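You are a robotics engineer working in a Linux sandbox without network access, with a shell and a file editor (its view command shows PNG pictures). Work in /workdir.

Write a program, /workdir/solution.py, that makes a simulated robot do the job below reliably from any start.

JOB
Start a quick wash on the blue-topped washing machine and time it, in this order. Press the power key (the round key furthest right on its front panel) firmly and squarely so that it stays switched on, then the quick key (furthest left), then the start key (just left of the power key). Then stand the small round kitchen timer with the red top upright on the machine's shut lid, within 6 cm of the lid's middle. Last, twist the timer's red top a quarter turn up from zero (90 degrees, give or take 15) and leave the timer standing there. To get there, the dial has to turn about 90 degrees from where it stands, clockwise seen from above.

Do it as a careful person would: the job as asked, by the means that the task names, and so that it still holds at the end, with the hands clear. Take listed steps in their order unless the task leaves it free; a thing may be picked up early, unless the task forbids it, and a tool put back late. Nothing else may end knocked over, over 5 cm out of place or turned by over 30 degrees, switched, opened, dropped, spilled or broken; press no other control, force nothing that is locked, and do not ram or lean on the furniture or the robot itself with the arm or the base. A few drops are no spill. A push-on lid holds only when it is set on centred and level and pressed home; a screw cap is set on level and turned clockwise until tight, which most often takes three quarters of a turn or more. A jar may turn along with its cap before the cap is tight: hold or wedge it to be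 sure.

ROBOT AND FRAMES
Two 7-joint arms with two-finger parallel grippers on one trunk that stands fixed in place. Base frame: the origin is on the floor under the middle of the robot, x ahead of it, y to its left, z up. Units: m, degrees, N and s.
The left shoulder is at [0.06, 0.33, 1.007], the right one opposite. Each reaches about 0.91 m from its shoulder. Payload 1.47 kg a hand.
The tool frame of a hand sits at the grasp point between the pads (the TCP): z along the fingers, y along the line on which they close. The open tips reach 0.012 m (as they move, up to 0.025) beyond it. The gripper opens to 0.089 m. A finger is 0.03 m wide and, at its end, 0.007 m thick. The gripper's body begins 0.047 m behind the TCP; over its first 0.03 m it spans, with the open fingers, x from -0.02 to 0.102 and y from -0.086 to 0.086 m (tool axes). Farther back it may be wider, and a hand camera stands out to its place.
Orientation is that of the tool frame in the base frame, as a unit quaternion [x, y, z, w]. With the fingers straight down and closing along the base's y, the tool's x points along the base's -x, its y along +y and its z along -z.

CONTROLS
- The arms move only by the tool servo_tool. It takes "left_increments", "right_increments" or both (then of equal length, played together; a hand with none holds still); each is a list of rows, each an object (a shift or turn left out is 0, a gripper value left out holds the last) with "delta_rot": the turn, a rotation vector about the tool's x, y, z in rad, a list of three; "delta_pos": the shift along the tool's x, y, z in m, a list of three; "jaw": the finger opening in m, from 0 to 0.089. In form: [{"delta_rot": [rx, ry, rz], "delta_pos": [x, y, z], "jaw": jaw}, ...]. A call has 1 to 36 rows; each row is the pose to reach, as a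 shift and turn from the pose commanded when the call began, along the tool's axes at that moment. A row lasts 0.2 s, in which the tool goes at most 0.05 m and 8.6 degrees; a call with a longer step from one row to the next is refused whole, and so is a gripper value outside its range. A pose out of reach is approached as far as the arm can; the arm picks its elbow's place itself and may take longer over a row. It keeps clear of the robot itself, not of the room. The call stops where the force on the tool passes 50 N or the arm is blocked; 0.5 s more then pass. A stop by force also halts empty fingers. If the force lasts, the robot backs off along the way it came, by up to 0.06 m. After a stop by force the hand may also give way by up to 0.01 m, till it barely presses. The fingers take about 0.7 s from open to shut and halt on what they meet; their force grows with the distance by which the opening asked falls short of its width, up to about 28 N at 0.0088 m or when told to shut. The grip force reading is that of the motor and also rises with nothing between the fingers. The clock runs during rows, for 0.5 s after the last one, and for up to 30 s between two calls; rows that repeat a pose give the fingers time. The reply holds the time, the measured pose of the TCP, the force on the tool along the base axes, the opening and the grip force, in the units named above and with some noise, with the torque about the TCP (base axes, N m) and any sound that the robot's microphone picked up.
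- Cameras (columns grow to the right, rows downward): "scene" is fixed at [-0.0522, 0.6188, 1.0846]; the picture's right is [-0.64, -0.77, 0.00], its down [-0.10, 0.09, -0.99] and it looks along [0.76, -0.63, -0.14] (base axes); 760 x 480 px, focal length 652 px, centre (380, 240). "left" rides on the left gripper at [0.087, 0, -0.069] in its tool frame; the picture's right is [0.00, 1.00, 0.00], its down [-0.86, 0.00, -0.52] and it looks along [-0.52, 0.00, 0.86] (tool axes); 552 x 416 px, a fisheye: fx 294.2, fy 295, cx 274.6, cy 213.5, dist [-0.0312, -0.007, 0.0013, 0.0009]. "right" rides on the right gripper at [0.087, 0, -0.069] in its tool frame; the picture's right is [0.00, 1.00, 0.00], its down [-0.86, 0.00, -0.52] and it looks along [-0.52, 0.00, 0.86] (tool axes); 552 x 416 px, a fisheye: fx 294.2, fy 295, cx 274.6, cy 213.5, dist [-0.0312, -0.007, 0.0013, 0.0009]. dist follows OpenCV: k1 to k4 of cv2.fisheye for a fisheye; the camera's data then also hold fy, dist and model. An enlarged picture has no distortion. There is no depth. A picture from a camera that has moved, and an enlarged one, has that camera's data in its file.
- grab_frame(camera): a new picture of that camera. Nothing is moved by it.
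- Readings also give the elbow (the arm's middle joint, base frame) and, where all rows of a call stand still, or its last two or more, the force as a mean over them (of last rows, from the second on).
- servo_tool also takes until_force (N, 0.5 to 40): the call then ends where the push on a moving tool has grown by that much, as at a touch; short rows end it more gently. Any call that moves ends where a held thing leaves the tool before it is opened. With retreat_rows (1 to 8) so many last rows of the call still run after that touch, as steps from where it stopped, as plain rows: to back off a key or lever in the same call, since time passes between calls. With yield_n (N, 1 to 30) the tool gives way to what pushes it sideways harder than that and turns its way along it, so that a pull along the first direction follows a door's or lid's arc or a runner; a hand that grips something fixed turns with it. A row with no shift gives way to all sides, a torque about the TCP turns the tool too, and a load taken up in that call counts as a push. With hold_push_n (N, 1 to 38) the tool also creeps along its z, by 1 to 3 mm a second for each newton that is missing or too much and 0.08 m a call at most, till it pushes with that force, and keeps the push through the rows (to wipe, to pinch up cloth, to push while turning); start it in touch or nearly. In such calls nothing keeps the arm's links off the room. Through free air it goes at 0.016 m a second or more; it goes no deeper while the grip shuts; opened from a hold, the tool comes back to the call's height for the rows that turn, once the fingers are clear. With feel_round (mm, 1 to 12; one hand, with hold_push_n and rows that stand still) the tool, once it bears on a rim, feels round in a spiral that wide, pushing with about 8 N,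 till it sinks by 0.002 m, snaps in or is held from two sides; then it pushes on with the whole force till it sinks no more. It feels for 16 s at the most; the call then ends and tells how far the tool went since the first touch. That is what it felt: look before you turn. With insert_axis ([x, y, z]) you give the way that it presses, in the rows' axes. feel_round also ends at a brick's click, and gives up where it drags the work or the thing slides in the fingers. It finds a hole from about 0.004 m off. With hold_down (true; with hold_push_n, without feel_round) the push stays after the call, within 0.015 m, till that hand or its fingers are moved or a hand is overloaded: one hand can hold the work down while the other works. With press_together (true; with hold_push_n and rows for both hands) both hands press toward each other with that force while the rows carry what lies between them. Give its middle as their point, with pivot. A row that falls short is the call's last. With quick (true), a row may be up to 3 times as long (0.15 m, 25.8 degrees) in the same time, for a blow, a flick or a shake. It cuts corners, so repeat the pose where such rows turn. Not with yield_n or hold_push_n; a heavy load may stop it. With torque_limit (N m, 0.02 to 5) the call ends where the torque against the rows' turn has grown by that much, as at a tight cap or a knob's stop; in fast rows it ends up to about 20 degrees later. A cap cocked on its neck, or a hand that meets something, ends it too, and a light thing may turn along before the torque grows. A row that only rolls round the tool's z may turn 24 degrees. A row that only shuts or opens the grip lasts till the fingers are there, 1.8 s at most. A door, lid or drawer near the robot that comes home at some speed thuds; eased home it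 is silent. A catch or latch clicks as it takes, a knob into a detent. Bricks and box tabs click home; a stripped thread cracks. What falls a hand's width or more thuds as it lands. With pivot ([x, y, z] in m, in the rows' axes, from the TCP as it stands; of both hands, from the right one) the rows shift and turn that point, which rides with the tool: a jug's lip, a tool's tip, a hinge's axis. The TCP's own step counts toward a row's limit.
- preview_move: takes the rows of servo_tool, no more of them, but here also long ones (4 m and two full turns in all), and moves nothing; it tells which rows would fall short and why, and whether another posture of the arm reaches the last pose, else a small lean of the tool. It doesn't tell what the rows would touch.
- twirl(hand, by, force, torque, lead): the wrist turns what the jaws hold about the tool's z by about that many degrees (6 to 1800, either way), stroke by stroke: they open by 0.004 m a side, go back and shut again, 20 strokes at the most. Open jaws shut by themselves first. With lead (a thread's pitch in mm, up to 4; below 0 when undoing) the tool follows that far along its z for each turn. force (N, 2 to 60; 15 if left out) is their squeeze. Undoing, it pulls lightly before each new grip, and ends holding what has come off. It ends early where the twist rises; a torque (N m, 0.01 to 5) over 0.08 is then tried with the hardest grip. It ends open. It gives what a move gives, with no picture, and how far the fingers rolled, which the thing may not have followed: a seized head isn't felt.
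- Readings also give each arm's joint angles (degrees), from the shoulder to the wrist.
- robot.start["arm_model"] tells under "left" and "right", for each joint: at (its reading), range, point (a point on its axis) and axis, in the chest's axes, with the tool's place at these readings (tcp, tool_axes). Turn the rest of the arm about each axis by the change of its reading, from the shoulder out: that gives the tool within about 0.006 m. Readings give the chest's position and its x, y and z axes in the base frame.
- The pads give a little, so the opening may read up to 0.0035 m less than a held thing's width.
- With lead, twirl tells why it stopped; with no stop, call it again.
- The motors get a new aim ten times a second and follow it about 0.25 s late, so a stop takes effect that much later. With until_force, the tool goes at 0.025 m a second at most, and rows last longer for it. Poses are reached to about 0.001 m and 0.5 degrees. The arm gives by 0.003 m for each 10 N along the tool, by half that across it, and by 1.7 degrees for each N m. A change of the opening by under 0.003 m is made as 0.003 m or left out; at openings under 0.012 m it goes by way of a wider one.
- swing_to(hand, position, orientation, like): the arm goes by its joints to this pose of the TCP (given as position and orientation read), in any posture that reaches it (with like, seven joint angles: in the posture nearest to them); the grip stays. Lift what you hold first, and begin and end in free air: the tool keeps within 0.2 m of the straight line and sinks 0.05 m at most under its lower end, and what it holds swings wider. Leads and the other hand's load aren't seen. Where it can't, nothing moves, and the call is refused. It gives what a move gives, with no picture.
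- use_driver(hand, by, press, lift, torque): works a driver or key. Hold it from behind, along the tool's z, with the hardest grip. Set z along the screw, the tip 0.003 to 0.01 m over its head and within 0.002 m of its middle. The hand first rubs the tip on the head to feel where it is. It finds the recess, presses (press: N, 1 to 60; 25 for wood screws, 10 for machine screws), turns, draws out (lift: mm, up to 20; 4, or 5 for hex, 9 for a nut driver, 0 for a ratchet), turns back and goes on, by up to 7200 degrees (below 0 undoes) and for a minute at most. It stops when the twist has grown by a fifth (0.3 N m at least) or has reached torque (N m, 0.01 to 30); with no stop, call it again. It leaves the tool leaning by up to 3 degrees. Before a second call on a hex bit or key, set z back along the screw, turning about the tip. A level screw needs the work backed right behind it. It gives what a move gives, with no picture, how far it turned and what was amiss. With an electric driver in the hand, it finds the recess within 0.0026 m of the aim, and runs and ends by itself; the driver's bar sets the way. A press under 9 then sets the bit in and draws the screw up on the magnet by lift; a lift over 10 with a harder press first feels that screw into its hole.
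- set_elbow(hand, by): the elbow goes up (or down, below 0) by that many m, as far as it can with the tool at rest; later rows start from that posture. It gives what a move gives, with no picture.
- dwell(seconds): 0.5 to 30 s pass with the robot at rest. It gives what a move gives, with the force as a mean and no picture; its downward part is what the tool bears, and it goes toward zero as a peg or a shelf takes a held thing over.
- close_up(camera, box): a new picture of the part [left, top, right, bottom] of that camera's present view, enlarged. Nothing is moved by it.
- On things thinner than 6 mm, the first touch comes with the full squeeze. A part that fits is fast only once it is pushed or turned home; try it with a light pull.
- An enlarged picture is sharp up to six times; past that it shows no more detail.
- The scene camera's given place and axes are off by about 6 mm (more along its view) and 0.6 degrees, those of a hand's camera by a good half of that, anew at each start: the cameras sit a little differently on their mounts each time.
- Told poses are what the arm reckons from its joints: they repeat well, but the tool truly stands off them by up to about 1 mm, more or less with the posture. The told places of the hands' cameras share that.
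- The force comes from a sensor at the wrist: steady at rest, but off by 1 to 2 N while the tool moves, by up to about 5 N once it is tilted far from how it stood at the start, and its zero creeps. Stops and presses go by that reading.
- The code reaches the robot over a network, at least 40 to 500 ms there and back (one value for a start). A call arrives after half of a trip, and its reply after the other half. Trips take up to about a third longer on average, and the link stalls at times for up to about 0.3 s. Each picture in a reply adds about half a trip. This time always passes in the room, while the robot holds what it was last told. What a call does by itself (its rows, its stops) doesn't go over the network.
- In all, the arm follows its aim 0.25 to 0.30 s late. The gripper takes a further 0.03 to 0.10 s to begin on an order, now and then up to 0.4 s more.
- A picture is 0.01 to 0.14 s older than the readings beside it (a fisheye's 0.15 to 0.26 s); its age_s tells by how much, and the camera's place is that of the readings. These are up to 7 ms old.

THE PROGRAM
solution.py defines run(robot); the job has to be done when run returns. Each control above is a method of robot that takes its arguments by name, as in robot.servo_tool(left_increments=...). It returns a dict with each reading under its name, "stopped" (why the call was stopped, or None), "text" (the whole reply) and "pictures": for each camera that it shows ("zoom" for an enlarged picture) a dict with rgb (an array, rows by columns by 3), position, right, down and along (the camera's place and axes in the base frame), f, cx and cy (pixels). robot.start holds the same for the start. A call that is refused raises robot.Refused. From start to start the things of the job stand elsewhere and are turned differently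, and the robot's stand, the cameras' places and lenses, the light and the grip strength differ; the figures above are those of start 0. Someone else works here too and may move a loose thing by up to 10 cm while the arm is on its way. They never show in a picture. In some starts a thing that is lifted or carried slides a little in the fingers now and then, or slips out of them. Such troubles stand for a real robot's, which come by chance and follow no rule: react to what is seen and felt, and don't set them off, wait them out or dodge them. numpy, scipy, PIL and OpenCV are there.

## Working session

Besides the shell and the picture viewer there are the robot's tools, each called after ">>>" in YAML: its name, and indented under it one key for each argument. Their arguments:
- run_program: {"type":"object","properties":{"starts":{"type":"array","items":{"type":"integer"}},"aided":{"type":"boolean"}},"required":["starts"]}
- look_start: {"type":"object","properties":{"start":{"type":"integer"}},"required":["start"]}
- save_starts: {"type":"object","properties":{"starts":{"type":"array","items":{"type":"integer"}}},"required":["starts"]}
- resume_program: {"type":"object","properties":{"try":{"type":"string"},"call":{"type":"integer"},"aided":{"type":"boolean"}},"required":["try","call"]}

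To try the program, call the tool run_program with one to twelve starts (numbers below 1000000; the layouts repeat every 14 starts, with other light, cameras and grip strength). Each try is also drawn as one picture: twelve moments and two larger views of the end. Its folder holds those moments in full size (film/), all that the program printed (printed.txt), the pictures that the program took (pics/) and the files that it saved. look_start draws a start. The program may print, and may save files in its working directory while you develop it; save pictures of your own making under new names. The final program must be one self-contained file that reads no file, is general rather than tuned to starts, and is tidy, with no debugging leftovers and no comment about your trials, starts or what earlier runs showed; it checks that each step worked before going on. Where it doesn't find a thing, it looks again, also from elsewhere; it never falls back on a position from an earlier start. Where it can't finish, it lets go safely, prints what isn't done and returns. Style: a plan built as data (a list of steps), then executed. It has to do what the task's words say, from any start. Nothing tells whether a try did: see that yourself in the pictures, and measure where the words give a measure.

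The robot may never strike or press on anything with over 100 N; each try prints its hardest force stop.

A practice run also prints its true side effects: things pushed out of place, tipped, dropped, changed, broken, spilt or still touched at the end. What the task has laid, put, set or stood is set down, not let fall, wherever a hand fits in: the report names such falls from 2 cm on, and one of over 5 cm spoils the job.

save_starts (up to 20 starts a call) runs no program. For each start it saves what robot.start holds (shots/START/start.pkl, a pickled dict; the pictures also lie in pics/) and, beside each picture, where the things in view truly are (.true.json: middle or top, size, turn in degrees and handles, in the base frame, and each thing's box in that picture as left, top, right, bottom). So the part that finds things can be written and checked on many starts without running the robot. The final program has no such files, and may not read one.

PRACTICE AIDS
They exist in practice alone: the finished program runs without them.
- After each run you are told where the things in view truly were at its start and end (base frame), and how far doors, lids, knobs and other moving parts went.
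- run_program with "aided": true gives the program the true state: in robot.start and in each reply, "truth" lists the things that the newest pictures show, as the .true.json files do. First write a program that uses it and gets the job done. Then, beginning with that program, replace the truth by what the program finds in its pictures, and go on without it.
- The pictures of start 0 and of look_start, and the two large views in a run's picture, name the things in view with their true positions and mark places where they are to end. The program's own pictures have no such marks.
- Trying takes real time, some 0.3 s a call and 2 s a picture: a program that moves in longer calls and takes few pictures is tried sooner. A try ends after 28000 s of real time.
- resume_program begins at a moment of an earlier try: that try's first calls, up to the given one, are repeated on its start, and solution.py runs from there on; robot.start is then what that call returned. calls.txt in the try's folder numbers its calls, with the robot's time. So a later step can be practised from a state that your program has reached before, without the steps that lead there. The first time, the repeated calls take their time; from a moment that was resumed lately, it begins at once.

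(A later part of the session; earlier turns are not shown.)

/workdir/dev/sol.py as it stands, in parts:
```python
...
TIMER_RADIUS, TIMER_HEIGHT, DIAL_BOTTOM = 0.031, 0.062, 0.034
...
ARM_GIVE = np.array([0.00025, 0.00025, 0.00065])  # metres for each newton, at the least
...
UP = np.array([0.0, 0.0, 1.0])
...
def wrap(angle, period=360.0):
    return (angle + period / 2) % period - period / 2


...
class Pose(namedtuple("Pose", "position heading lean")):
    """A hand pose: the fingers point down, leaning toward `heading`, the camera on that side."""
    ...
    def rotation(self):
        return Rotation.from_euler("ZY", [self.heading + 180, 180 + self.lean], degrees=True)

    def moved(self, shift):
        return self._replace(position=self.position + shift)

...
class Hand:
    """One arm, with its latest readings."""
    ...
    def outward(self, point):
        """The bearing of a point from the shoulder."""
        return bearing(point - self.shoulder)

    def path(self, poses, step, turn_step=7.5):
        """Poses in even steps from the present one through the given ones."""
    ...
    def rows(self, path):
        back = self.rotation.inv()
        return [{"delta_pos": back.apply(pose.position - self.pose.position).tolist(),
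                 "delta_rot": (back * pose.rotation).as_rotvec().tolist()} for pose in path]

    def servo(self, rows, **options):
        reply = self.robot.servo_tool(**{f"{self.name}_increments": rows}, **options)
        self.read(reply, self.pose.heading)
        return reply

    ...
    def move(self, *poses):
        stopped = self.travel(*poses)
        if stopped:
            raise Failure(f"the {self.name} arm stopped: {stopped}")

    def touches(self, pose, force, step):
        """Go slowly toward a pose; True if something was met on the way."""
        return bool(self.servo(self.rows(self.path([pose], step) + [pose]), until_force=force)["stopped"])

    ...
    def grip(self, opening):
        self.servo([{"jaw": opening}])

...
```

```bash
cd /workdir/runs && for s in 4 7 8 9 10 11 12 13; do echo == $s; grep -E "push_key|is_lit|likeness|read_dial|twist_dial|turn_timer|straddle_timer.*False|sight_timer -> None|stopped|plan_carry|REFUSED" 012_start$s/printed.txt | grep -v "changed by as much" | cut -c1-190; done
```

```text
== 4
 sight_timer -> None TRUE [0.784, -0.324, 0.853] ptr 54.0 tilt 0 dial 0.0
 sight_timer -> None TRUE [0.784, -0.324, 0.853] ptr 54.0 tilt 0 dial 0.0
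 push_key(,[0.276, -0.558, 0.867],12) -> True 
 is_lit(arr(38, 110)) -> True 
 push_key(,[0.457, -0.324, 0.867],12) -> True 
 is_lit(arr(38, 110)) -> True 
 push_key(,[0.329, -0.491, 0.867],12) -> True 
 is_lit(arr(38, 110)) -> True 
 plan_carry(,()) -> (([0.781, -0.324, 0.894],20.482,35.000),([0.534, -0.57, 0.922],-26.823,35.000)) 
 read_dial -> (None,None) TRUE [0.536, -0.571, 0.88] ptr 7.0 tilt 0 dial 0.0
 turn_timer(,90.000) -> None 
 read_dial -> (278.000,300.929) TRUE [0.535, -0.574, 0.88] ptr 276.0 tilt 0 dial 0.0
 turn_timer(,90.000) -> None 
 read_dial -> (187.000,179.275) TRUE [0.534, -0.577, 0.88] ptr 187.0 tilt 0 dial 0.0
 twist_dial(,93.725) -> 93.215 
 read_dial -> (187.000,210.389) TRUE [0.53, -0.574, 0.88] ptr 187.0 tilt 0 dial 91.3
== 7
 push_key(,[0.492, -0.248, 0.867],12) -> True 
 is_lit(arr(38, 110)) -> True 
 push_key(,[0.452, 0.045, 0.867],12) -> True 
 is_lit(arr(38, 110)) -> True 
 push_key(,[0.481, -0.164, 0.867],12) -> True 
 is_lit(arr(38, 110)) -> True 
 plan_carry(,()) -> (([0.713, 0.277, 0.893],-64.635,35.000),([0.68, -0.073, 0.922],-32.993,35.000)) 
 read_dial -> (None,None) TRUE [0.682, -0.075, 0.88] ptr 20.0 tilt 0 dial 0.0
 turn_timer(,90.000) -> None 
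 read_dial -> (291.000,300.019) TRUE [0.683, -0.078, 0.88] ptr 290.0 tilt 0 dial 0.0
 straddle_timer(,([0.681, -0.078, 0.943],-24.428,12.000)) -> False 
 twist_dial(,92.981) -> 0.000 
 plan_carry(,()) -> (([0.672, -0.021, 0.922],26.779,35.000),([0.68, -0.073, 0.922],22.514,35.000)) 
 read_dial -> (288.000,301.251) TRUE [0.683, -0.071, 0.88] ptr 287.0 tilt 0 dial 0.1
 twist_dial(,91.749) -> 91.789 
 read_dial -> (280.000,262.715) TRUE [0.682, -0.071, 0.88] ptr 280.0 tilt 0 dial 83.1
 read_dial -> (280.000,262.091) TRUE [0.682, -0.071, 0.88] ptr 280.0 tilt 0 dial 82.5
 twist_dial(,10.909) -> 10.342 
 read_dial -> (278.000,267.961) TRUE [0.682, -0.072, 0.88] ptr 278.0 tilt 0 dial 88.0
== 8
 sight_timer -> None TRUE [0.786, -0.328, 0.853] ptr 234.0 tilt 0 dial 0.0
 sight_timer -> None TRUE [0.786, -0.328, 0.853] ptr 234.0 tilt 0 dial 0.0
 push_key(,[0.244, -0.523, 0.867],12) -> True 
 is_lit(arr(38, 110)) -> True 
 push_key(,[0.423, -0.287, 0.867],12) -> True 
 is_lit(arr(38, 110)) -> True 
 push_key(,[0.296, -0.456, 0.867],12) -> True 
 is_lit(arr(38, 110)) -> True 
 plan_carry(,()) -> (([0.785, -0.329, 0.895],0.107,35.000),([0.502, -0.533, 0.922],-24.604,35.000)) 
 read_dial -> (209.000,179.379) TRUE [0.504, -0.533, 0.88] ptr 209.0 tilt 0 dial 0.0
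 twist_dial(,93.621) -> 93.181 
 read_dial -> (209.000,210.652) TRUE [0.5, -0.531, 0.88] ptr 209.0 tilt 0 dial 91.5
== 9
 push_key(,[0.541, -0.249, 0.867],12) -> True 
 is_lit(arr(38, 110)) -> True 
 push_key(,[0.501, 0.044, 0.867],12) -> True 
 is_lit(arr(38, 110)) -> True 
 push_key(,[0.53, -0.165, 0.867],12) -> True 
 is_lit(arr(38, 110)) -> True 
 plan_carry(,()) -> (([0.772, 0.264, 0.893],-45.295,35.000),([0.73, -0.073, 0.922],-31.044,35.000)) 
 straddle_timer(,([0.772, 0.264, 0.893],-45.295,35.000)) -> False 
 plan_carry(,(([0.772, 0.264, 0.893],-45.295,35.000))) -> (([0.833, 0.298, 0.893],-2.340,35.000),([0.73, -0.073, 0.922],-31.044,35.000)) 
  #92 t112.8 l n6   at[0.8332, 0.297, 0.9429] F[0.0, -0.8, 0.1] T0.05 w0.0/14.2 q[6, 41, -4, 78, 5, 26, -3] ['stopped in row 6 (left hand): the held thing left the tool; the commanded pose i
 plan_carry(,(([0.772, 0.264, 0.893],-45.295,35.000))) -> (([0.834, 0.31, 0.893],-1.505,35.000),([0.73, -0.073, 0.922],-31.044,35.000)) 
 read_dial -> (86.000,59.143) TRUE [0.741, -0.078, 0.88] ptr 86.0 tilt 0 dial 0.0
 twist_dial(,93.857) -> 93.438 
 read_dial -> (67.000,68.987) TRUE [0.738, -0.079, 0.88] ptr 68.0 tilt 0 dial 70.5
 read_dial -> (67.000,68.121) TRUE [0.738, -0.079, 0.88] ptr 68.0 tilt 0 dial 69.9
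 turn_timer(,-90.000) -> None 
 read_dial -> (158.000,187.132) TRUE [0.736, -0.076, 0.88] ptr 158.0 tilt 0 dial 67.5
 twist_dial(,25.868) -> 25.600 
 read_dial -> (156.000,145.288) TRUE [0.735, -0.078, 0.88] ptr 156.0 tilt 0 dial 86.3
 read_dial -> (157.000,145.637) TRUE [0.735, -0.078, 0.88] ptr 156.0 tilt 0 dial 85.8
 twist_dial(,7.363) -> 7.491 
 read_dial -> (155.000,150.672) TRUE [0.734, -0.08, 0.88] ptr 155.0 tilt 0 dial 91.5
== 10
 push_key(,[0.541, -0.248, 0.867],12) -> True 
 is_lit(arr(38, 110)) -> True 
 push_key(,[0.502, 0.045, 0.867],12) -> True 
 is_lit(arr(38, 110)) -> True 
 push_key(,[0.53, -0.164, 0.867],12) -> True 
 is_lit(arr(38, 110)) -> True 
 plan_carry(,()) -> (([0.771, 0.252, 0.893],13.705,35.000),([0.731, -0.073, 0.922],-31.017,35.000)) 
 read_dial -> (67.000,58.625) TRUE [0.733, -0.075, 0.88] ptr 68.0 tilt 0 dial 0.1
 turn_timer(,-90.000) -> None 
 read_dial -> (159.000,179.296) TRUE [0.731, -0.074, 0.88] ptr 159.0 tilt 0 dial 0.1
 twist_dial(,93.704) -> 93.793 
 read_dial -> (153.000,145.093) TRUE [0.727, -0.074, 0.88] ptr 153.0 tilt 0 dial 86.2
 read_dial -> (153.000,144.088) TRUE [0.727, -0.074, 0.88] ptr 153.0 tilt 0 dial 85.3
 twist_dial(,8.912) -> 8.449 
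 read_dial -> (152.000,148.572) TRUE [0.727, -0.075, 0.88] ptr 152.0 tilt 0 dial 89.4
== 11
 push_key(,[0.491, -0.249, 0.867],12) -> True 
 is_lit(arr(38, 110)) -> True 
 push_key(,[0.453, 0.044, 0.867],12) -> True 
 is_lit(arr(38, 110)) -> True 
 push_key(,[0.48, -0.167, 0.867],12) -> True 
 is_lit(arr(38, 110)) -> True 
 plan_carry(,()) -> (([0.632, 0.258, 0.893],-7.207,35.000),([0.681, -0.075, 0.922],-33.133,35.000)) 
 read_dial -> (313.000,301.238) TRUE [0.672, -0.07, 0.88] ptr 313.0 tilt 0 dial 1.0
 twist_dial(,91.762) -> 91.767 
 read_dial -> (303.000,321.304) TRUE [0.667, -0.072, 0.88] ptr 302.0 tilt 0 dial 81.3
 read_dial -> (303.000,320.671) TRUE [0.667, -0.072, 0.88] ptr 302.0 tilt 0 dial 80.7
 twist_dial(,12.329) -> 12.164 
 read_dial -> (301.000,328.277) TRUE [0.667, -0.073, 0.88] ptr 301.0 tilt 0 dial 89.1
== 12
 push_key(,[0.491, -0.299, 0.867],12) -> True 
 is_lit(arr(38, 110)) -> True 
 push_key(,[0.452, -0.006, 0.867],12) -> True 
 is_lit(arr(38, 110)) -> True 
 push_key(,[0.48, -0.214, 0.867],12) -> True 
 is_lit(arr(38, 110)) -> True 
 plan_carry(,()) -> (([0.75, 0.192, 0.893],-11.312,35.000),([0.681, -0.125, 0.922],-36.192,35.000)) 
 read_dial -> (84.000,59.221) TRUE [0.686, -0.126, 0.88] ptr 85.0 tilt 0 dial 0.1
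 twist_dial(,93.779) -> 93.817 
 read_dial -> (78.000,85.140) TRUE [0.683, -0.126, 0.88] ptr 79.0 tilt 0 dial 86.3
 read_dial -> (78.000,84.435) TRUE [0.683, -0.126, 0.88] ptr 79.0 tilt 0 dial 85.6
 turn_timer(,-90.000) -> None 
 read_dial -> (168.000,143.257) TRUE [0.681, -0.123, 0.88] ptr 168.0 tilt 0 dial 83.4
 twist_dial(,9.743) -> 9.516 
 read_dial -> (168.000,150.107) TRUE [0.68, -0.123, 0.88] ptr 167.0 tilt 0 dial 89.8
== 13
 push_key(,[0.492, -0.298, 0.867],12) -> True 
 is_lit(arr(38, 110)) -> True 
 push_key(,[0.452, -0.005, 0.867],12) -> True 
 is_lit(arr(38, 110)) -> True 
 push_key(,[0.481, -0.215, 0.867],12) -> True 
 is_lit(arr(38, 110)) -> True 
 plan_carry(,()) -> (([0.741, 0.2, 0.894],-30.815,35.000),([0.681, -0.123, 0.922],-36.127,35.000)) 
 read_dial -> (94.000,119.901) TRUE [0.681, -0.125, 0.88] ptr 94.0 tilt 0 dial 0.0
 twist_dial(,93.099) -> 93.327 
 read_dial -> (68.000,67.469) TRUE [0.677, -0.126, 0.88] ptr 69.0 tilt 0 dial 68.2
 read_dial -> (67.000,65.850) TRUE [0.677, -0.126, 0.88] ptr 69.0 tilt 0 dial 67.6
 turn_timer(,-90.000) -> None 
 read_dial -> (159.000,185.104) TRUE [0.677, -0.123, 0.88] ptr 159.0 tilt 0 dial 65.3
 twist_dial(,27.896) -> 28.045 
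 read_dial -> (145.000,135.628) TRUE [0.677, -0.124, 0.88] ptr 145.0 tilt 0 dial 76.7
 read_dial -> (146.000,136.029) TRUE [0.677, -0.124, 0.88] ptr 145.0 tilt 0 dial 76.1
 twist_dial(,16.971) -> 16.610 
 read_dial -> (137.000,140.448) TRUE [0.677, -0.124, 0.88] ptr 137.0 tilt 0 dial 81.3
 read_dial -> (137.000,139.909) TRUE [0.677, -0.124, 0.88] ptr 137.0 tilt 0 dial 80.6
 twist_dial(,13.091) -> 13.248 
 read_dial -> (131.000,144.535) TRUE [0.676, -0.124, 0.88] ptr 131.0 tilt 0 dial 85.5
 read_dial -> (130.000,143.083) TRUE [0.676, -0.124, 0.88] ptr 131.0 tilt 0 dial 84.8
 twist_dial(,9.917) -> 9.287 
 read_dial -> (125.000,143.470) TRUE [0.676, -0.126, 0.88] ptr 125.0 tilt 0 dial 83.6
 read_dial -> (125.000,142.679) TRUE [0.676, -0.126, 0.88] ptr 125.0 tilt 0 dial 83.0
 twist_dial(,10.321) -> 10.216 
 read_dial -> (119.000,143.963) TRUE [0.675, -0.127, 0.88] ptr 119.0 tilt 0 dial 84.2
 read_dial -> (119.000,143.080) TRUE [0.675, -0.127, 0.88] ptr 119.0 tilt 0 dial 83.5
 twist_dial(,9.920) -> 9.872 
 read_dial -> (115.000,87.841) TRUE [0.673, -0.128, 0.88] ptr 115.0 tilt 0 dial 88.2
```

View /workdir/runs/012_start13/film.png

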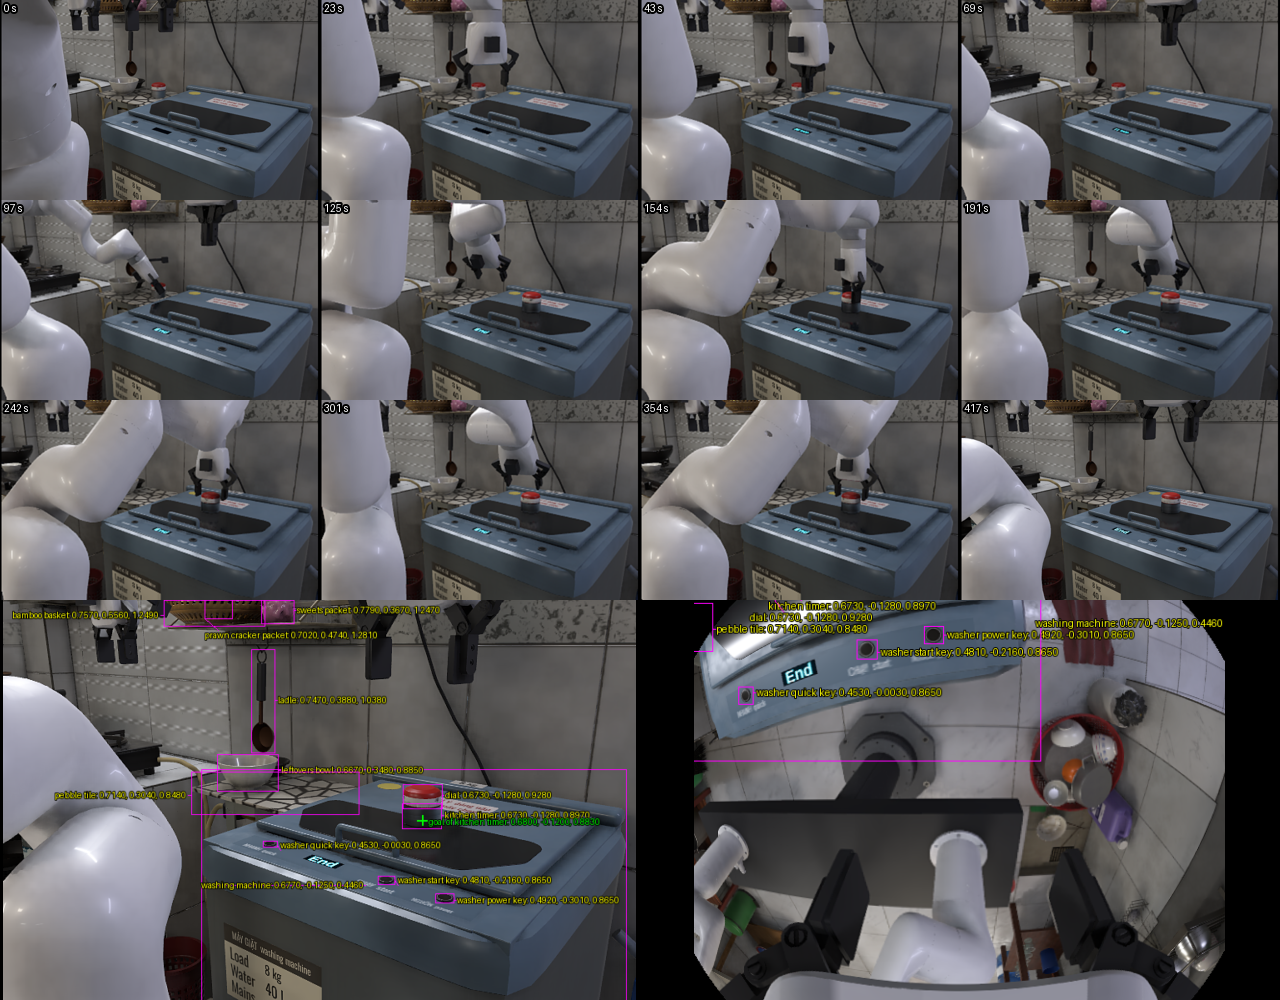

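```bash
cd /workdir/runs && grep -n -B8 -A22 "held thing left" 012_start9/printed.txt | cut -c1-330; echo; grep -B16 "twist_dial(,93" 012_start9/printed.txt | grep "#" | cut -c1-140;echo; grep -B16 "twist_dial(,93" 012_start13/printed.txt | grep "#" | cut -c1-140; echo; grep -B14 "twist_dial(,9.917" 012_start13/printed.txt | grep "#" | cut -c1-140
```

```text
77- plan_carry(,(([0.772, 0.264, 0.893],-45.295,35.000))) -> (([0.833, 0.298, 0.893],-2.340,35.000),([0.73, -0.073, 0.922],-31.044,35.000)) 
78-  #84 t102.7 l n4   at[0.7873, 0.3, 0.9585] F[0.1, -0.6, -0.1] T0.04 w0.0848/0.2 q[6, 30, -5, 92, 5, 23, -3] 
79- sight_timer -> S([0.8327, 0.2984, 0.8527],0.14) TRUE [0.834, 0.299, 0.853] ptr 112.0 tilt 0 dial 0.0 err [-1.3 -0.6 -0.3]
80-  #87 t104.2 l n3   at[0.7864, 0.3004, 0.9606] F[0.0, -0.8, -0.1] T0.06 w0.0848/0.2 q[7, 30, -5, 92, 5, 23, -3] 
81-  #88 t108.4 l n18  [('until_', 4)] at[0.8331, 0.299, 0.8944] F[0.0, -0.7, -0.2] T0.05 w0.0848/0.0 q[6, 44, -4, 80, 5, 21, -3] 
82- sight_timer -> S([0.8331, 0.2989, 0.8496],0.49) TRUE [0.834, 0.299, 0.853] ptr 112.0 tilt 0 dial 0.0 err [-0.9 -0.1 -3.4]
83- straddle_timer(,([0.833, 0.298, 0.893],-2.340,35.000)) -> True 
84-  #91 t110.4 l n1 0.0  at[0.8327, 0.299, 0.8949] F[-0.4, -0.6, -0.1] T0.06 w0.0616/19.7 q[5, 44, -4, 80, 6, 21, -4] 
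85:  #92 t112.8 l n6   at[0.8332, 0.297, 0.9429] F[0.0, -0.8, 0.1] T0.05 w0.0/14.2 q[6, 41, -4, 78, 5, 26, -3] ['stopped in row 6 (left hand): the held thing left the tool; the commanded pose is now the measured one']
86-  #93 t114.2 l n1 0.085  at[0.8334, 0.2968, 0.942] F[-0.1, -0.8, -0.2] T0.05 w0.0852/0.1 q[6, 41, -4, 78, 5, 26, -3] 
87-  #94 t115.6 l n4   at[0.7956, 0.2983, 0.9955] F[0.1, -0.7, -0.2] T0.05 w0.0852/0.1 q[6, 30, -5, 87, 4, 28, -3] 
88-  #96 t117.1 l n4   at[0.7515, 0.3005, 0.995] F[0.1, -0.8, -0.2] T0.06 w0.0852/0.1 q[7, 21, -5, 100, 4, 24, -3] 
89-  #97 t118.0 l n1 0.085  at[0.7516, 0.3004, 0.9951] F[0.0, -0.8, -0.2] T0.06 w0.0852/0.0 q[7, 21, -5, 99, 4, 25, -3] 
90- sight_timer -> S([0.8336, 0.3097, 0.8513],0.22) TRUE [0.835, 0.311, 0.853] ptr 115.0 tilt 0 dial 0.0 err [-1.4 -1.3 -1.7]
91- find_rims(pic,[0.834, 0.31, 0.851],(0.725,-0.074,7.875)) -> (([0.714, 0.384, 0.913],0.053)) 
92- plan_carry(,(([0.772, 0.264, 0.893],-45.295,35.000))) -> (([0.834, 0.31, 0.893],-1.505,35.000),([0.73, -0.073, 0.922],-31.044,35.000)) 
93-  #104 t120.1 l n4   at[0.7882, 0.3112, 0.9582] F[0.1, -0.8, -0.2] T0.05 w0.0852/0.1 q[5, 30, -5, 92, 5, 23, -3] 
94- sight_timer -> S([0.8335, 0.31, 0.8526],0.17) TRUE [0.835, 0.311, 0.853] ptr 115.0 tilt 0 dial 0.0 err [-1.5 -1.  -0.4]
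95-  #107 t121.7 l n3   at[0.7873, 0.3117, 0.9606] F[0.0, -0.9, -0.1] T0.07 w0.0852/0.0 q[5, 30, -5, 92, 5, 23, -3] 
96-  #108 t125.9 l n18  [('until_', 4)] at[0.8339, 0.3099, 0.8951] F[0.0, -0.8, -0.2] T0.06 w0.0852/0.2 q[4, 44, -4, 79, 5, 22, -3] 
97- sight_timer -> S([0.834, 0.3103, 0.8492],0.50) TRUE [0.835, 0.311, 0.853] ptr 115.0 tilt 0 dial 0.0 err [-1.  -0.7 -3.8]
98- straddle_timer(,([0.834, 0.31, 0.893],-1.505,35.000)) -> True 
99-  #111 t128.0 l n1 0.0  at[0.8335, 0.3098, 0.8941] F[-0.3, -1.0, -0.2] T0.07 w0.0612/19.8 q[4, 45, -4, 79, 5, 22, -3] 
100-  #112 t129.8 l n6   at[0.8336, 0.3098, 0.9381] F[0.1, -0.8, -1.9] T0.06 w0.0612/19.1 q[4, 41, -4, 78, 5, 26, -3] 
101-  #113 t134.9 l n22   at[0.7319, -0.074, 0.9405] F[1.1, -1.0, 1.2] T0.01 w0.0612/20.0 q[29, 44, 2, 73, -3, 28, 2] 
102-  #114 t136.0 l n34  [('until_', 3)] at[0.7314, -0.0737, 0.9405] F[0.5, -0.7, 0.7] T0.04 w0.0612/19.9 q[29, 43, 2, 73, -3, 28, 2] ["stopped in row 3 (left hand): the force on the tool changed by as much as was asked; the commanded pose now lies on the row's line, as far along as the tool got"]
103-  #115 t137.0 l n1 0.085  at[0.7314, -0.0737, 0.9404] F[0.3, -0.7, -0.1] T0.04 w0.0848/0.1 q[29, 43, 2, 73, -3, 28, 2] 
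104-  #116 t138.4 l n4   at[0.6987, -0.0544, 0.9951] F[0.2, -0.7, -0.2] T0.03 w0.0848/0.1 q[29, 32, 3, 83, -3, 30, 2] 
105-  #117 t142.5 l n17   at[0.3808, 0.3313, 1.1476] F[-0.2, -0.2, -0.2] T0.0 w0.0848/0.1 q[15, -29, -10, 114, -5, 95, 5] 
106-  #119 t146.0 r n14   at[0.6558, -0.1032, 0.9945] F[0.3, -0.5, -0.3] T0.06 w0.0/16.6 q[16, 11, 5, 114, -2, 20, 1] 
107-  #120 t147.4 r n1 0.085  at[0.6559, -0.1033, 0.9945] F[0.4, -0.4, -0.3] T0.06 w0.0852/0.0 q[16, 11, 5, 114, -2, 20, 1] 

  #141 t163.7 r n1 0.0  at[0.738, -0.0787, 0.9443] F[0.6, -0.1, -0.1] T0.0 w0.0616/20.1 q[28, 43, -5, 64, -16, 60, 58] 
  #142 t164.7 r n1 0.085  at[0.7381, -0.0788, 0.9443] F[-0.1, -0.2, -0.1] T0.02 w0.0852/0.0 q[28, 43, -5, 64, -16, 60, 58] 
  #143 t168.4 r n15   at[0.7384, -0.0784, 0.9439] F[-0.1, -0.3, 0.0] T0.0 w0.0852/0.1 q[-1, 46, 29, 64, -4, 58, -48] 
  #144 t170.1 r n1 0.0  at[0.7385, -0.0787, 0.9444] F[-0.2, -0.4, -0.1] T0.0 w0.0619/20.1 q[-1, 46, 29, 64, -4, 58, -48] 
  #145 t171.4 r n3   at[0.7395, -0.0785, 0.9443] F[-2.3, -1.7, 10.8] T0.11 w0.0619/20.0 q[-1, 46, 28, 64, -4, 59, -48] 
  #146 t172.6 r n3   at[0.7396, -0.0786, 0.9441] F[-1.2, -0.6, 12.5] T0.03 w0.0619/20.0 q[-1, 47, 29, 64, -4, 59, -48] 
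  #147 t173.8 r n3   at[0.7396, -0.0786, 0.944] F[-0.3, -1.0, 14.2] T0.07 w0.0619/20.0 q[-1, 47, 29, 64, -4, 58, -48] 
  #148 t179.2 r n24   at[0.7391, -0.0781, 0.9412] F[0.9, -1.3, 10.2] T0.11 w0.0616/19.9 q[30, 44, -7, 64, -14, 59, 57] 
  #149 t180.5 r n3   at[0.7386, -0.0786, 0.9413] F[1.8, 0.3, 3.7] T0.0 w0.0616/20.0 q[29, 44, -7, 64, -14, 59, 57] 
  #150 t181.7 r n3   at[0.7387, -0.0786, 0.9413] F[0.7, 0.5, 2.2] T0.03 w0.0616/19.7 q[29, 44, -7, 64, -14, 59, 57] 
  #151 t182.9 r n3   at[0.7388, -0.0785, 0.9414] F[0.3, -0.3, 2.4] T0.01 w0.0616/20.2 q[29, 44, -7, 63, -14, 60, 57] 
  #152 t184.9 r n3   at[0.7386, -0.0785, 0.9423] F[0.0, -0.5, -0.1] T0.02 w0.0616/20.4 q[29, 44, -7, 63, -14, 61, 57] 
  #153 t187.0 r n1 0.085  at[0.7387, -0.0785, 0.9423] F[0.3, -0.6, -0.4] T0.02 w0.0852/0.0 q[29, 44, -7, 63, -14, 60, 57] 
  #154 t188.4 r n4   at[0.7195, -0.0689, 0.9952] F[0.3, -0.5, 0.3] T0.01 w0.0852/0.0 q[31, 40, -7, 62, -14, 66, 57] 

  #99 t136.3 r n1 0.0  at[0.6794, -0.125, 0.9399] F[0.0, 0.1, 0.0] T0.01 w0.062/20.8 q[12, 40, 11, 66, -7, 75, 51] 
  #100 t137.6 r n1 0.085  at[0.6794, -0.125, 0.94] F[0.3, 0.6, -0.2] T0.01 w0.0846/0.0 q[12, 40, 11, 66, -7, 75, 51] 
  #101 t141.2 r n15   at[0.6798, -0.1253, 0.9401] F[0.1, 0.1, -0.2] T0.0 w0.0846/0.1 q[3, 42, 26, 65, -17, 77, -38] 
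  #102 t143.1 r n1 0.0  at[0.6789, -0.1249, 0.9401] F[0.3, 0.0, 0.1] T0.0 w0.0616/20.9 q[3, 42, 26, 66, -17, 76, -38] 
  #103 t144.3 r n3   at[0.6792, -0.1247, 0.94] F[-4.2, -2.3, 13.0] T0.05 w0.0616/21.1 q[3, 41, 26, 66, -17, 76, -38] 
  #104 t145.6 r n3   at[0.6793, -0.1247, 0.9399] F[-3.6, -1.8, 15.0] T0.02 w0.0616/20.5 q[2, 41, 26, 66, -17, 76, -38] 
  #105 t146.9 r n3   at[0.6792, -0.1247, 0.9398] F[-0.4, -0.8, 13.7] T0.03 w0.0616/20.9 q[2, 41, 26, 67, -17, 75, -38] 
  #106 t148.2 r n3   at[0.6791, -0.1247, 0.9397] F[1.2, 0.1, 15.1] T0.03 w0.0616/20.7 q[2, 41, 26, 67, -17, 75, -38] 
  #107 t153.6 r n24   at[0.679, -0.1245, 0.9378] F[0.9, 0.7, 12.2] T0.1 w0.0616/20.7 q[12, 39, 11, 67, -8, 74, 50] 
  #108 t154.9 r n3   at[0.6783, -0.1247, 0.9378] F[1.1, 0.5, 4.1] T-0.02 w0.0616/20.9 q[12, 39, 11, 67, -8, 74, 51] 
  #109 t156.2 r n3   at[0.6773, -0.1252, 0.9377] F[-0.2, 0.4, 2.8] T0.01 w0.0616/20.9 q[12, 39, 11, 67, -8, 74, 51] 
  #110 t158.3 r n3   at[0.6776, -0.1256, 0.9393] F[0.2, 0.1, 0.1] T0.01 w0.0616/20.6 q[12, 39, 11, 67, -8, 75, 51] 
  #111 t160.2 r n1 0.085  at[0.6774, -0.1256, 0.9383] F[0.1, 0.5, 0.1] T0.01 w0.0846/0.1 q[12, 39, 11, 67, -8, 74, 51] 
  #112 t161.6 r n4   at[0.6774, -0.1257, 0.9951] F[0.0, 0.6, 0.0] T0.0 w0.0846/0.0 q[12, 39, 11, 58, -7, 83, 50] 

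  #256 t315.4 r n1 0.0  at[0.6756, -0.1244, 0.941] F[-0.1, 0.8, 2.9] T0.0 w0.062/21.1 q[-5, 44, 39, 66, -27, 78, 18] 
  #257 t316.7 r n1 0.085  at[0.6754, -0.1246, 0.9406] F[0.3, 0.7, 0.2] T0.0 w0.085/0.0 q[-5, 44, 39, 66, -27, 78, 18] 
  #258 t318.2 r n4   at[0.6754, -0.1245, 0.9406] F[-0.1, 0.6, 0.2] T0.0 w0.085/0.0 q[-5, 44, 40, 66, -28, 79, 9] 
  #259 t320.0 r n1 0.0  at[0.6754, -0.1245, 0.9407] F[0.1, 0.7, 0.1] T0.01 w0.0616/21.0 q[-5, 44, 40, 66, -28, 79, 9] 
  #260 t321.3 r n3   at[0.676, -0.1242, 0.9406] F[-3.1, -0.9, 12.2] T-0.1 w0.0616/21.0 q[-6, 44, 40, 67, -28, 78, 9] 
  #261 t322.5 r n3   at[0.6758, -0.1242, 0.9401] F[-2.6, 0.1, 15.8] T0.0 w0.0616/20.7 q[-6, 44, 41, 68, -27, 77, 9] 
  #262 t323.8 r n3   at[0.6758, -0.1242, 0.94] F[-1.5, -0.4, 15.7] T0.01 w0.0616/21.6 q[-6, 44, 41, 68, -27, 76, 9] 
  #263 t325.1 r n3   at[0.6757, -0.1238, 0.9392] F[-0.6, -0.1, 13.0] T0.14 w0.0612/20.9 q[-6, 44, 41, 68, -28, 77, 18] 
  #264 t326.4 r n3   at[0.6746, -0.125, 0.9392] F[0.5, 1.5, 3.4] T0.0 w0.0612/20.3 q[-6, 44, 41, 68, -28, 78, 18] 
  #265 t327.6 r n3   at[0.674, -0.1257, 0.9391] F[0.4, 0.4, 2.7] T-0.01 w0.0612/19.7 q[-6, 44, 41, 68, -28, 78, 18] 
  #266 t329.7 r n3   at[0.6746, -0.125, 0.9412] F[0.0, 0.6, 0.0] T0.0 w0.0612/20.6 q[-6, 44, 41, 67, -28, 78, 18] 
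  #267 t331.8 r n1 0.085  at[0.6741, -0.1259, 0.9395] F[0.1, 0.4, 0.3] T0.0 w0.0846/0.1 q[-6, 44, 41, 68, -28, 78, 18] 
  #268 t333.3 r n4   at[0.6742, -0.1248, 0.9957] F[0.1, 0.6, 0.0] T0.0 w0.0846/0.1 q[-3, 43, 40, 58, -26, 86, 16] 
```

View /workdir/runs/012_start9/film.png

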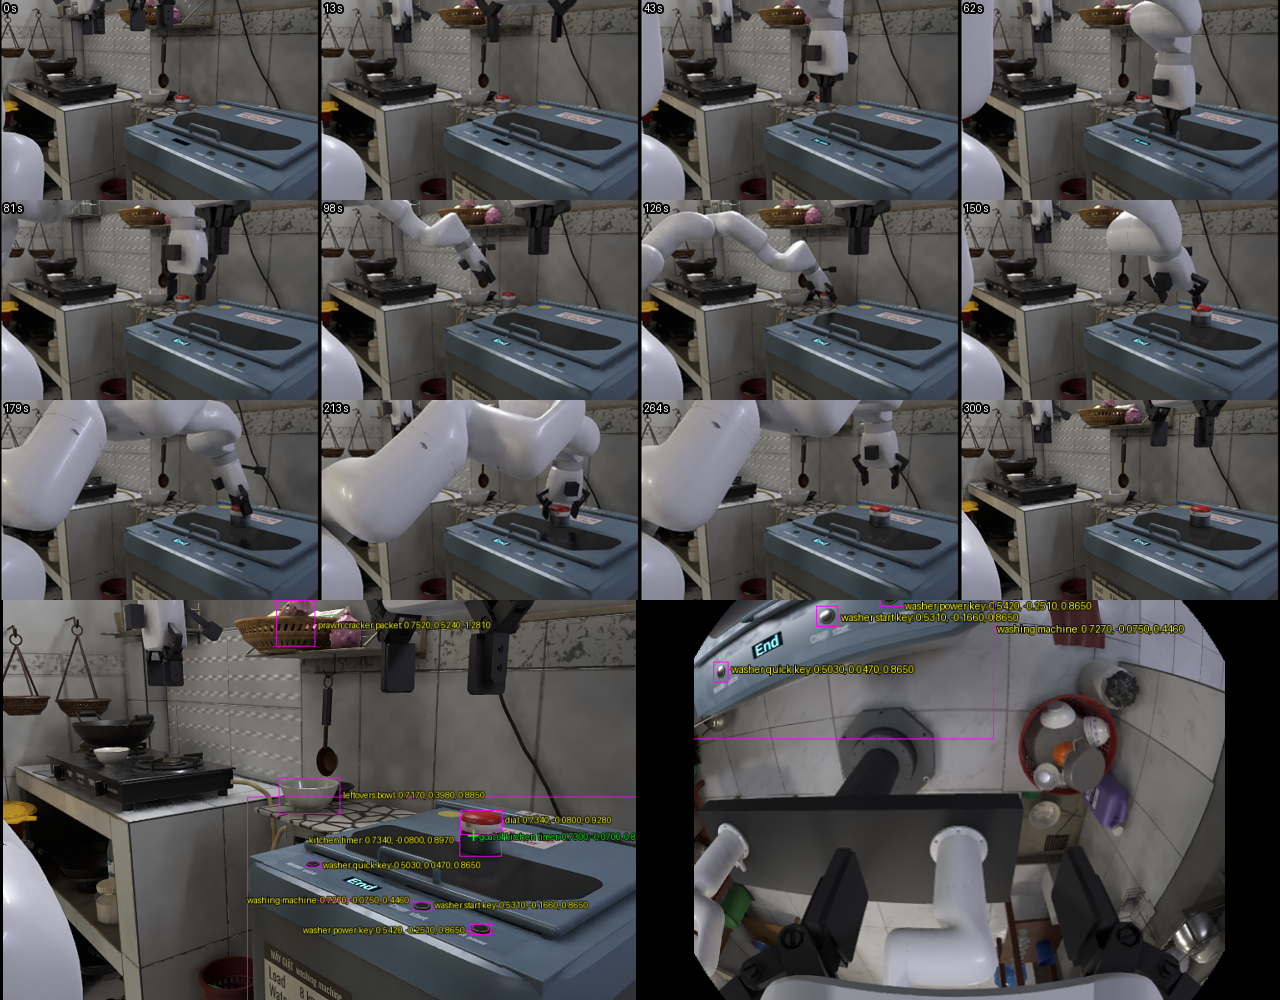

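```bash
cd /workdir && sed -n 100,125p runs/012_start13/calls.txt | cut -c1-120; grep -n -m3 -A3 "read_dial" runs/012_start13/printed.txt | cut -c1-200; ls shots; ls shots/13
```

```text
100 137.6 s servo_tool
101 141.2 s servo_tool
102 143.1 s servo_tool
103 144.3 s servo_tool
104 145.6 s servo_tool
105 146.9 s servo_tool
106 148.2 s servo_tool
107 153.6 s servo_tool
108 154.9 s servo_tool
109 156.2 s servo_tool
110 158.3 s servo_tool
111 160.2 s servo_tool
112 161.6 s servo_tool
113 161.8 s preview_move
114 164.5 s servo_tool
115 164.6 s grab_frame
116 164.8 s close_up
117 165.2 s preview_move
118 167.2 s servo_tool
119 168.1 s servo_tool
120 168.2 s grab_frame
121 168.4 s close_up
122 168.8 s preview_move
123 170.9 s servo_tool
124 171.0 s grab_frame
125 171.1 s close_up
88: read_dial -> (94.000,119.901) TRUE [0.681, -0.125, 0.88] ptr 94.0 tilt 0 dial 0.0
89- plan_stroke(,93.099,0.041) -> (([0.681, -0.126, 0.94],64.702,0.000),([0.681, -0.126, 0.94],-28.396,0.000)) 
90-  #92 t128.2 r n10   at[0.6808, -0.1262, 1.019] F[0.4, 0.2, 0.0] T0.0 w0.0846/0.1 q[13, 43, 11, 47, -7, 91, 49] 
91- sight_timer -> S([0.6796, -0.1249, 0.8819],0.33) TRUE [0.681, -0.125, 0.88] ptr 94.0 tilt 0 dial 0.0 err [-1.4  0.1  1.9]
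--
115: read_dial -> (68.000,67.469) TRUE [0.677, -0.126, 0.88] ptr 69.0 tilt 0 dial 68.2
116-  #118 t167.2 r n7   at[0.5998, -0.1527, 0.9944] F[0.1, 0.4, 0.3] T-0.01 w0.0846/0.2 q[4, -1, 14, 129, 1, 17, -1] 
117-  #119 t168.1 r n1 0.085  at[0.5997, -0.1527, 0.9944] F[0.0, 0.6, 0.3] T-0.03 w0.0846/0.1 q[4, -1, 14, 129, 1, 17, -1] 
118- sight_timer -> S([0.6758, -0.1262, 0.8794],0.40) TRUE [0.677, -0.126, 0.88] ptr 69.0 tilt 0 dial 67.9 err [-1.2 -0.2 -0.6]
--
123: read_dial -> (67.000,65.850) TRUE [0.677, -0.126, 0.88] ptr 69.0 tilt 0 dial 67.6
124- plan_stroke(,-90.000,0.017) -> (([0.677, -0.127, 0.916],-26.809,0.000),([0.677, -0.127, 0.916],63.191,0.000)) 
125-  #127 t174.2 r n10   at[0.6767, -0.1279, 0.9964] F[0.3, 0.5, -0.1] T0.01 w0.0846/0.0 q[12, 39, 10, 58, -7, 84, 48] 
126- sight_timer -> S([0.6758, -0.1254, 0.8818],0.29) TRUE [0.677, -0.126, 0.88] ptr 69.0 tilt 0 dial 67.3 err [-1.2  0.6  1.8]
0
1
10
11
12
13
2
3
4
5
6
7
8
9
pics
start.pkl
```

```bash
cd /workdir/dev && cat > exp1.py <<'E'

def truth(robot):
    T={}
    for c in ("right","scene"):
        for t in robot.grab_frame(camera=c).get("truth") or []: T[t["name"]]=t
    t=T["kitchen timer"]; return np.array(t["centre"])-[0,0,.017], t["yaw"], T["dial"]["now"], t["tilt"]
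def run(robot):
    print([k for k in robot.start if 'arm' in k])
    hand=Hand(robot,"right")
    for opening,force,lean,off,angle,ts in [(0.03,22,0,0,93,4),(0.03,22,0,0.003,-80,4),(0.036,22,22,0,93,4),(0.03,16,22,0.003,-80,4),(0.03,28,22,0.0,93,7),(0.03,22,0,0.0,10,4),(0.03,22,32,0.0,-80,4)]:
        foot,yaw,dial,_=truth(robot)
        out=hand.outward(foot)
        L=np.radians(lean)
        axis=foot+[0,off,0]
        # the finger's leading corner lies on the axis
        def pose(h):
            p=Pose(np.zeros(3),h,lean)
            corner=p.rotation.apply([-0.015*(lean>0)*SIGN,0,0.023])
            return p._replace(position=axis+TIMER_HEIGHT*UP-corner)
        first,last=pose(out+angle/2),pose(out-angle/2)
        hand.move(first.moved(0.04*UP)); hand.grip(opening); hand.move(first.moved(0.008*UP))
        un=hand.force
        hand.touches(first.moved(-0.008*UP),4,0.002)
        dz=hand.pose.position[2]-first.position[2]
        z0=hand.pose.position[2]
        n=0
        for _ in range(4):
            if np.linalg.norm(hand.force-un-force*UP)>2.5:
                hand.servo(hand.rows([hand.pose.moved((hand.force-un-force*UP)*ARM_GIVE)]*3)); n+=1
        f0=hand.force; p0=hand.pose
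        shift=hand.pose.position-first.position
        hs=np.linspace(first.heading,last.heading,int(abs(angle)/ts)+2)[1:]
        r=hand.servo(hand.rows([pose(h).moved(shift) for h in hs]))
        f1=hand.force; turned=p0.heading-hand.pose.heading
        hand.servo(hand.rows([hand.pose.moved(k*0.01*UP) for k in range(1,7)]))
        foot2,yaw2,dial2,tilt=truth(robot)
        print((opening,force,lean,off,angle,ts),f"dz {dz*1000:.1f} n{n} F{f0}->{f1} T{r['right_ft_torque'][2]} w{r['right_width']} hand {turned:.1f} dial {dial2-dial:.1f} body {wrap(yaw2-yaw):.1f} shift {np.round((foot2-foot)*1000,1)} tilt {tilt}",r['stopped'])
SIGN=1
E
python3 - <<'E'
import sys; sys.path.insert(0,'/workdir/dev')
from sol import *
p=Pose(np.zeros(3),0,22)
print(p.rotation.apply([0.015,0,0.023]),p.rotation.apply([-0.015,0,0.023]))
E
cat sol.py exp1.py > ../solution.py
```

```text
[ 2.25237095e-02 -2.75835887e-18 -1.57061298e-02] [-5.29180617e-03  6.48059349e-19 -2.69443276e-02]
```

>>> resume_program:
  try: "012_start13"
  call: 92
  aided: true

```text
start 13: the program ran to its end; ended at 252 s after 98 calls; force stops 0; side effects: none; picture: runs/013_start13/film.png
truly, at the start (base frame, m): washer power key middle [0.492, -0.301, 0.865], slid to -0.0 (shut 0.0, open 0.002); washer quick key middle [0.453, -0.003, 0.865], slid to -0.0 (shut 0.0, open 0.002); washer start key middle [0.481, -0.216, 0.865], slid to -0.0 (shut 0.0, open 0.002); kitchen timer middle [0.742, 0.199, 0.87], turned -171.0 degrees; washing machine middle [0.677, -0.125, 0.446], turned -83.0 degrees; dial middle [0.742, 0.199, 0.901], turned to 0.0 degrees (shut 0.0, open 355.0); fried fish piece middle [0.645, 0.348, 0.884], turned -90.0 degrees
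truly, at the end (base frame, m): washer power key middle [0.492, -0.301, 0.865], slid to -0.0 (shut 0.0, open 0.002); washer quick key middle [0.453, -0.003, 0.865], slid to -0.0 (shut 0.0, open 0.002); washer start key middle [0.481, -0.216, 0.865], slid to -0.0 (shut 0.0, open 0.002); kitchen timer middle [0.67, -0.13, 0.897], turned -173.0 degrees; washing machine middle [0.677, -0.125, 0.446], turned -83.0 degrees; dial middle [0.67, -0.13, 0.928], turned to 143.3 degrees (shut 0.0, open 355.0); washer lid middle [0.7, -0.122, 0.873], turned to -0.0 degrees (shut 0.0, open 92.0); washer cord middle [0.946, 0.024, 1.075]; fried fish piece middle [0.645, 0.348, 0.884], turned -90.0 degrees; leftovers bowl middle [0.667, 0.348, 0.885], turned -87.0 degrees; fried fish piece middle [0.668, 0.348, 0.873], turned -91.0 degrees; ladle middle [0.747, 0.388, 1.038], turned -83.0 degrees; fried fish piece middle [0.687, 0.348, 0.885], turned -92.0 degrees; sweets packet middle [0.779, 0.367, 1.247], turned -83.0 degrees; bamboo basket middle [0.757, 0.556, 1.249], turned -83.0 degrees; pebble tile middle [0.714, 0.304, 0.848], turned -84.0 degrees
truly, parts that move: washer power key slides from 0 (shut) to 2 (open) mm: -0 at the start, -0 to -0 on the way, -0 at the end; washer quick key slides from 0 (shut) to 2 (open) mm: -0 at the start, -0 to -0 on the way, -0 at the end; washer start key slides from 0 (shut) to 2 (open) mm: -0 at the start, -0 to -0 on the way, -0 at the end; dial turns from 0 (shut) to 355 (open) degrees: 0 at the start, 0 to 204.8 on the way, 143.3 at the end; washer lid turns from 0 (shut) to 92 (open) degrees: -0 at the start, -0 to -0 on the way, -0 at the end; washer drum turns from 0 (shut) to 360 (open) degrees: 1182 at the start, 1182 to 1182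 on the way, 1182 at the end
['arm_model']
(0.03, 22, 0, 0, 93, 4) dz 1.6 n4 F[-2.1 -1.2 22. ]->[-0.4  0.5 22. ] T0.16 w0.0316 hand 92.7 dial 90.3 body -1.0 shift [-1. -1.  0.] tilt 0 None
(0.03, 22, 0, 0.003, -80, 4) dz 1.7 n4 F[-1.5 -1.5 22.5]->[ 0.   2.  22.1] T-0.15 w0.032 hand -79.9 dial -68.2 body 1.0 shift [-1. -2.  0.] tilt 0 None
(0.036, 22, 22, 0, 93, 4) dz 0.5 n4 F[-2.5  0.2 21.7]->[ 1.4 -0.7 19. ] T0.12 w0.0374 hand 92.3 dial 87.8 body 0.0 shift [-2.  0.  0.] tilt 0 None
(0.03, 16, 22, 0.003, -80, 4) dz 1.5 n4 F[-1.8 -1.4 15.1]->[-0.1  1.3  2.3] T-0.01 w0.0296 hand -8.8 dial -4.0 body 0.0 shift [0. 0. 0.] tilt 0 stopped in row 3 (right hand): the held thing left the tool; the commanded pose is now the measured one
(0.03, 28, 22, 0.0, 93, 7) dz 1.3 n4 F[-1.5 -0.2 27.6]->[ 2.8 -2.4 26.3] T0.17 w0.0316 hand 92.6 dial 90.0 body 1.0 shift [-3.  1.  0.] tilt 0 None
(0.03, 22, 0, 0.0, 10, 4) dz 1.6 n4 F[-0.9  0.4 21.7]->[ 0.7 -0.5 21.3] T0.16 w0.0316 hand 9.9 dial 8.6 body 0.0 shift [-2. -1.  0.] tilt 0 None
(0.03, 22, 32, 0.0, -80, 4) dz 1.2 n4 F[-1.2 -0.2 21.7]->[ 2.   4.4 20.8] T-0.13 w0.0308 hand -79.3 dial -61.2 body 2.0 shift [-2. -2.  0.] tilt 0 None
```

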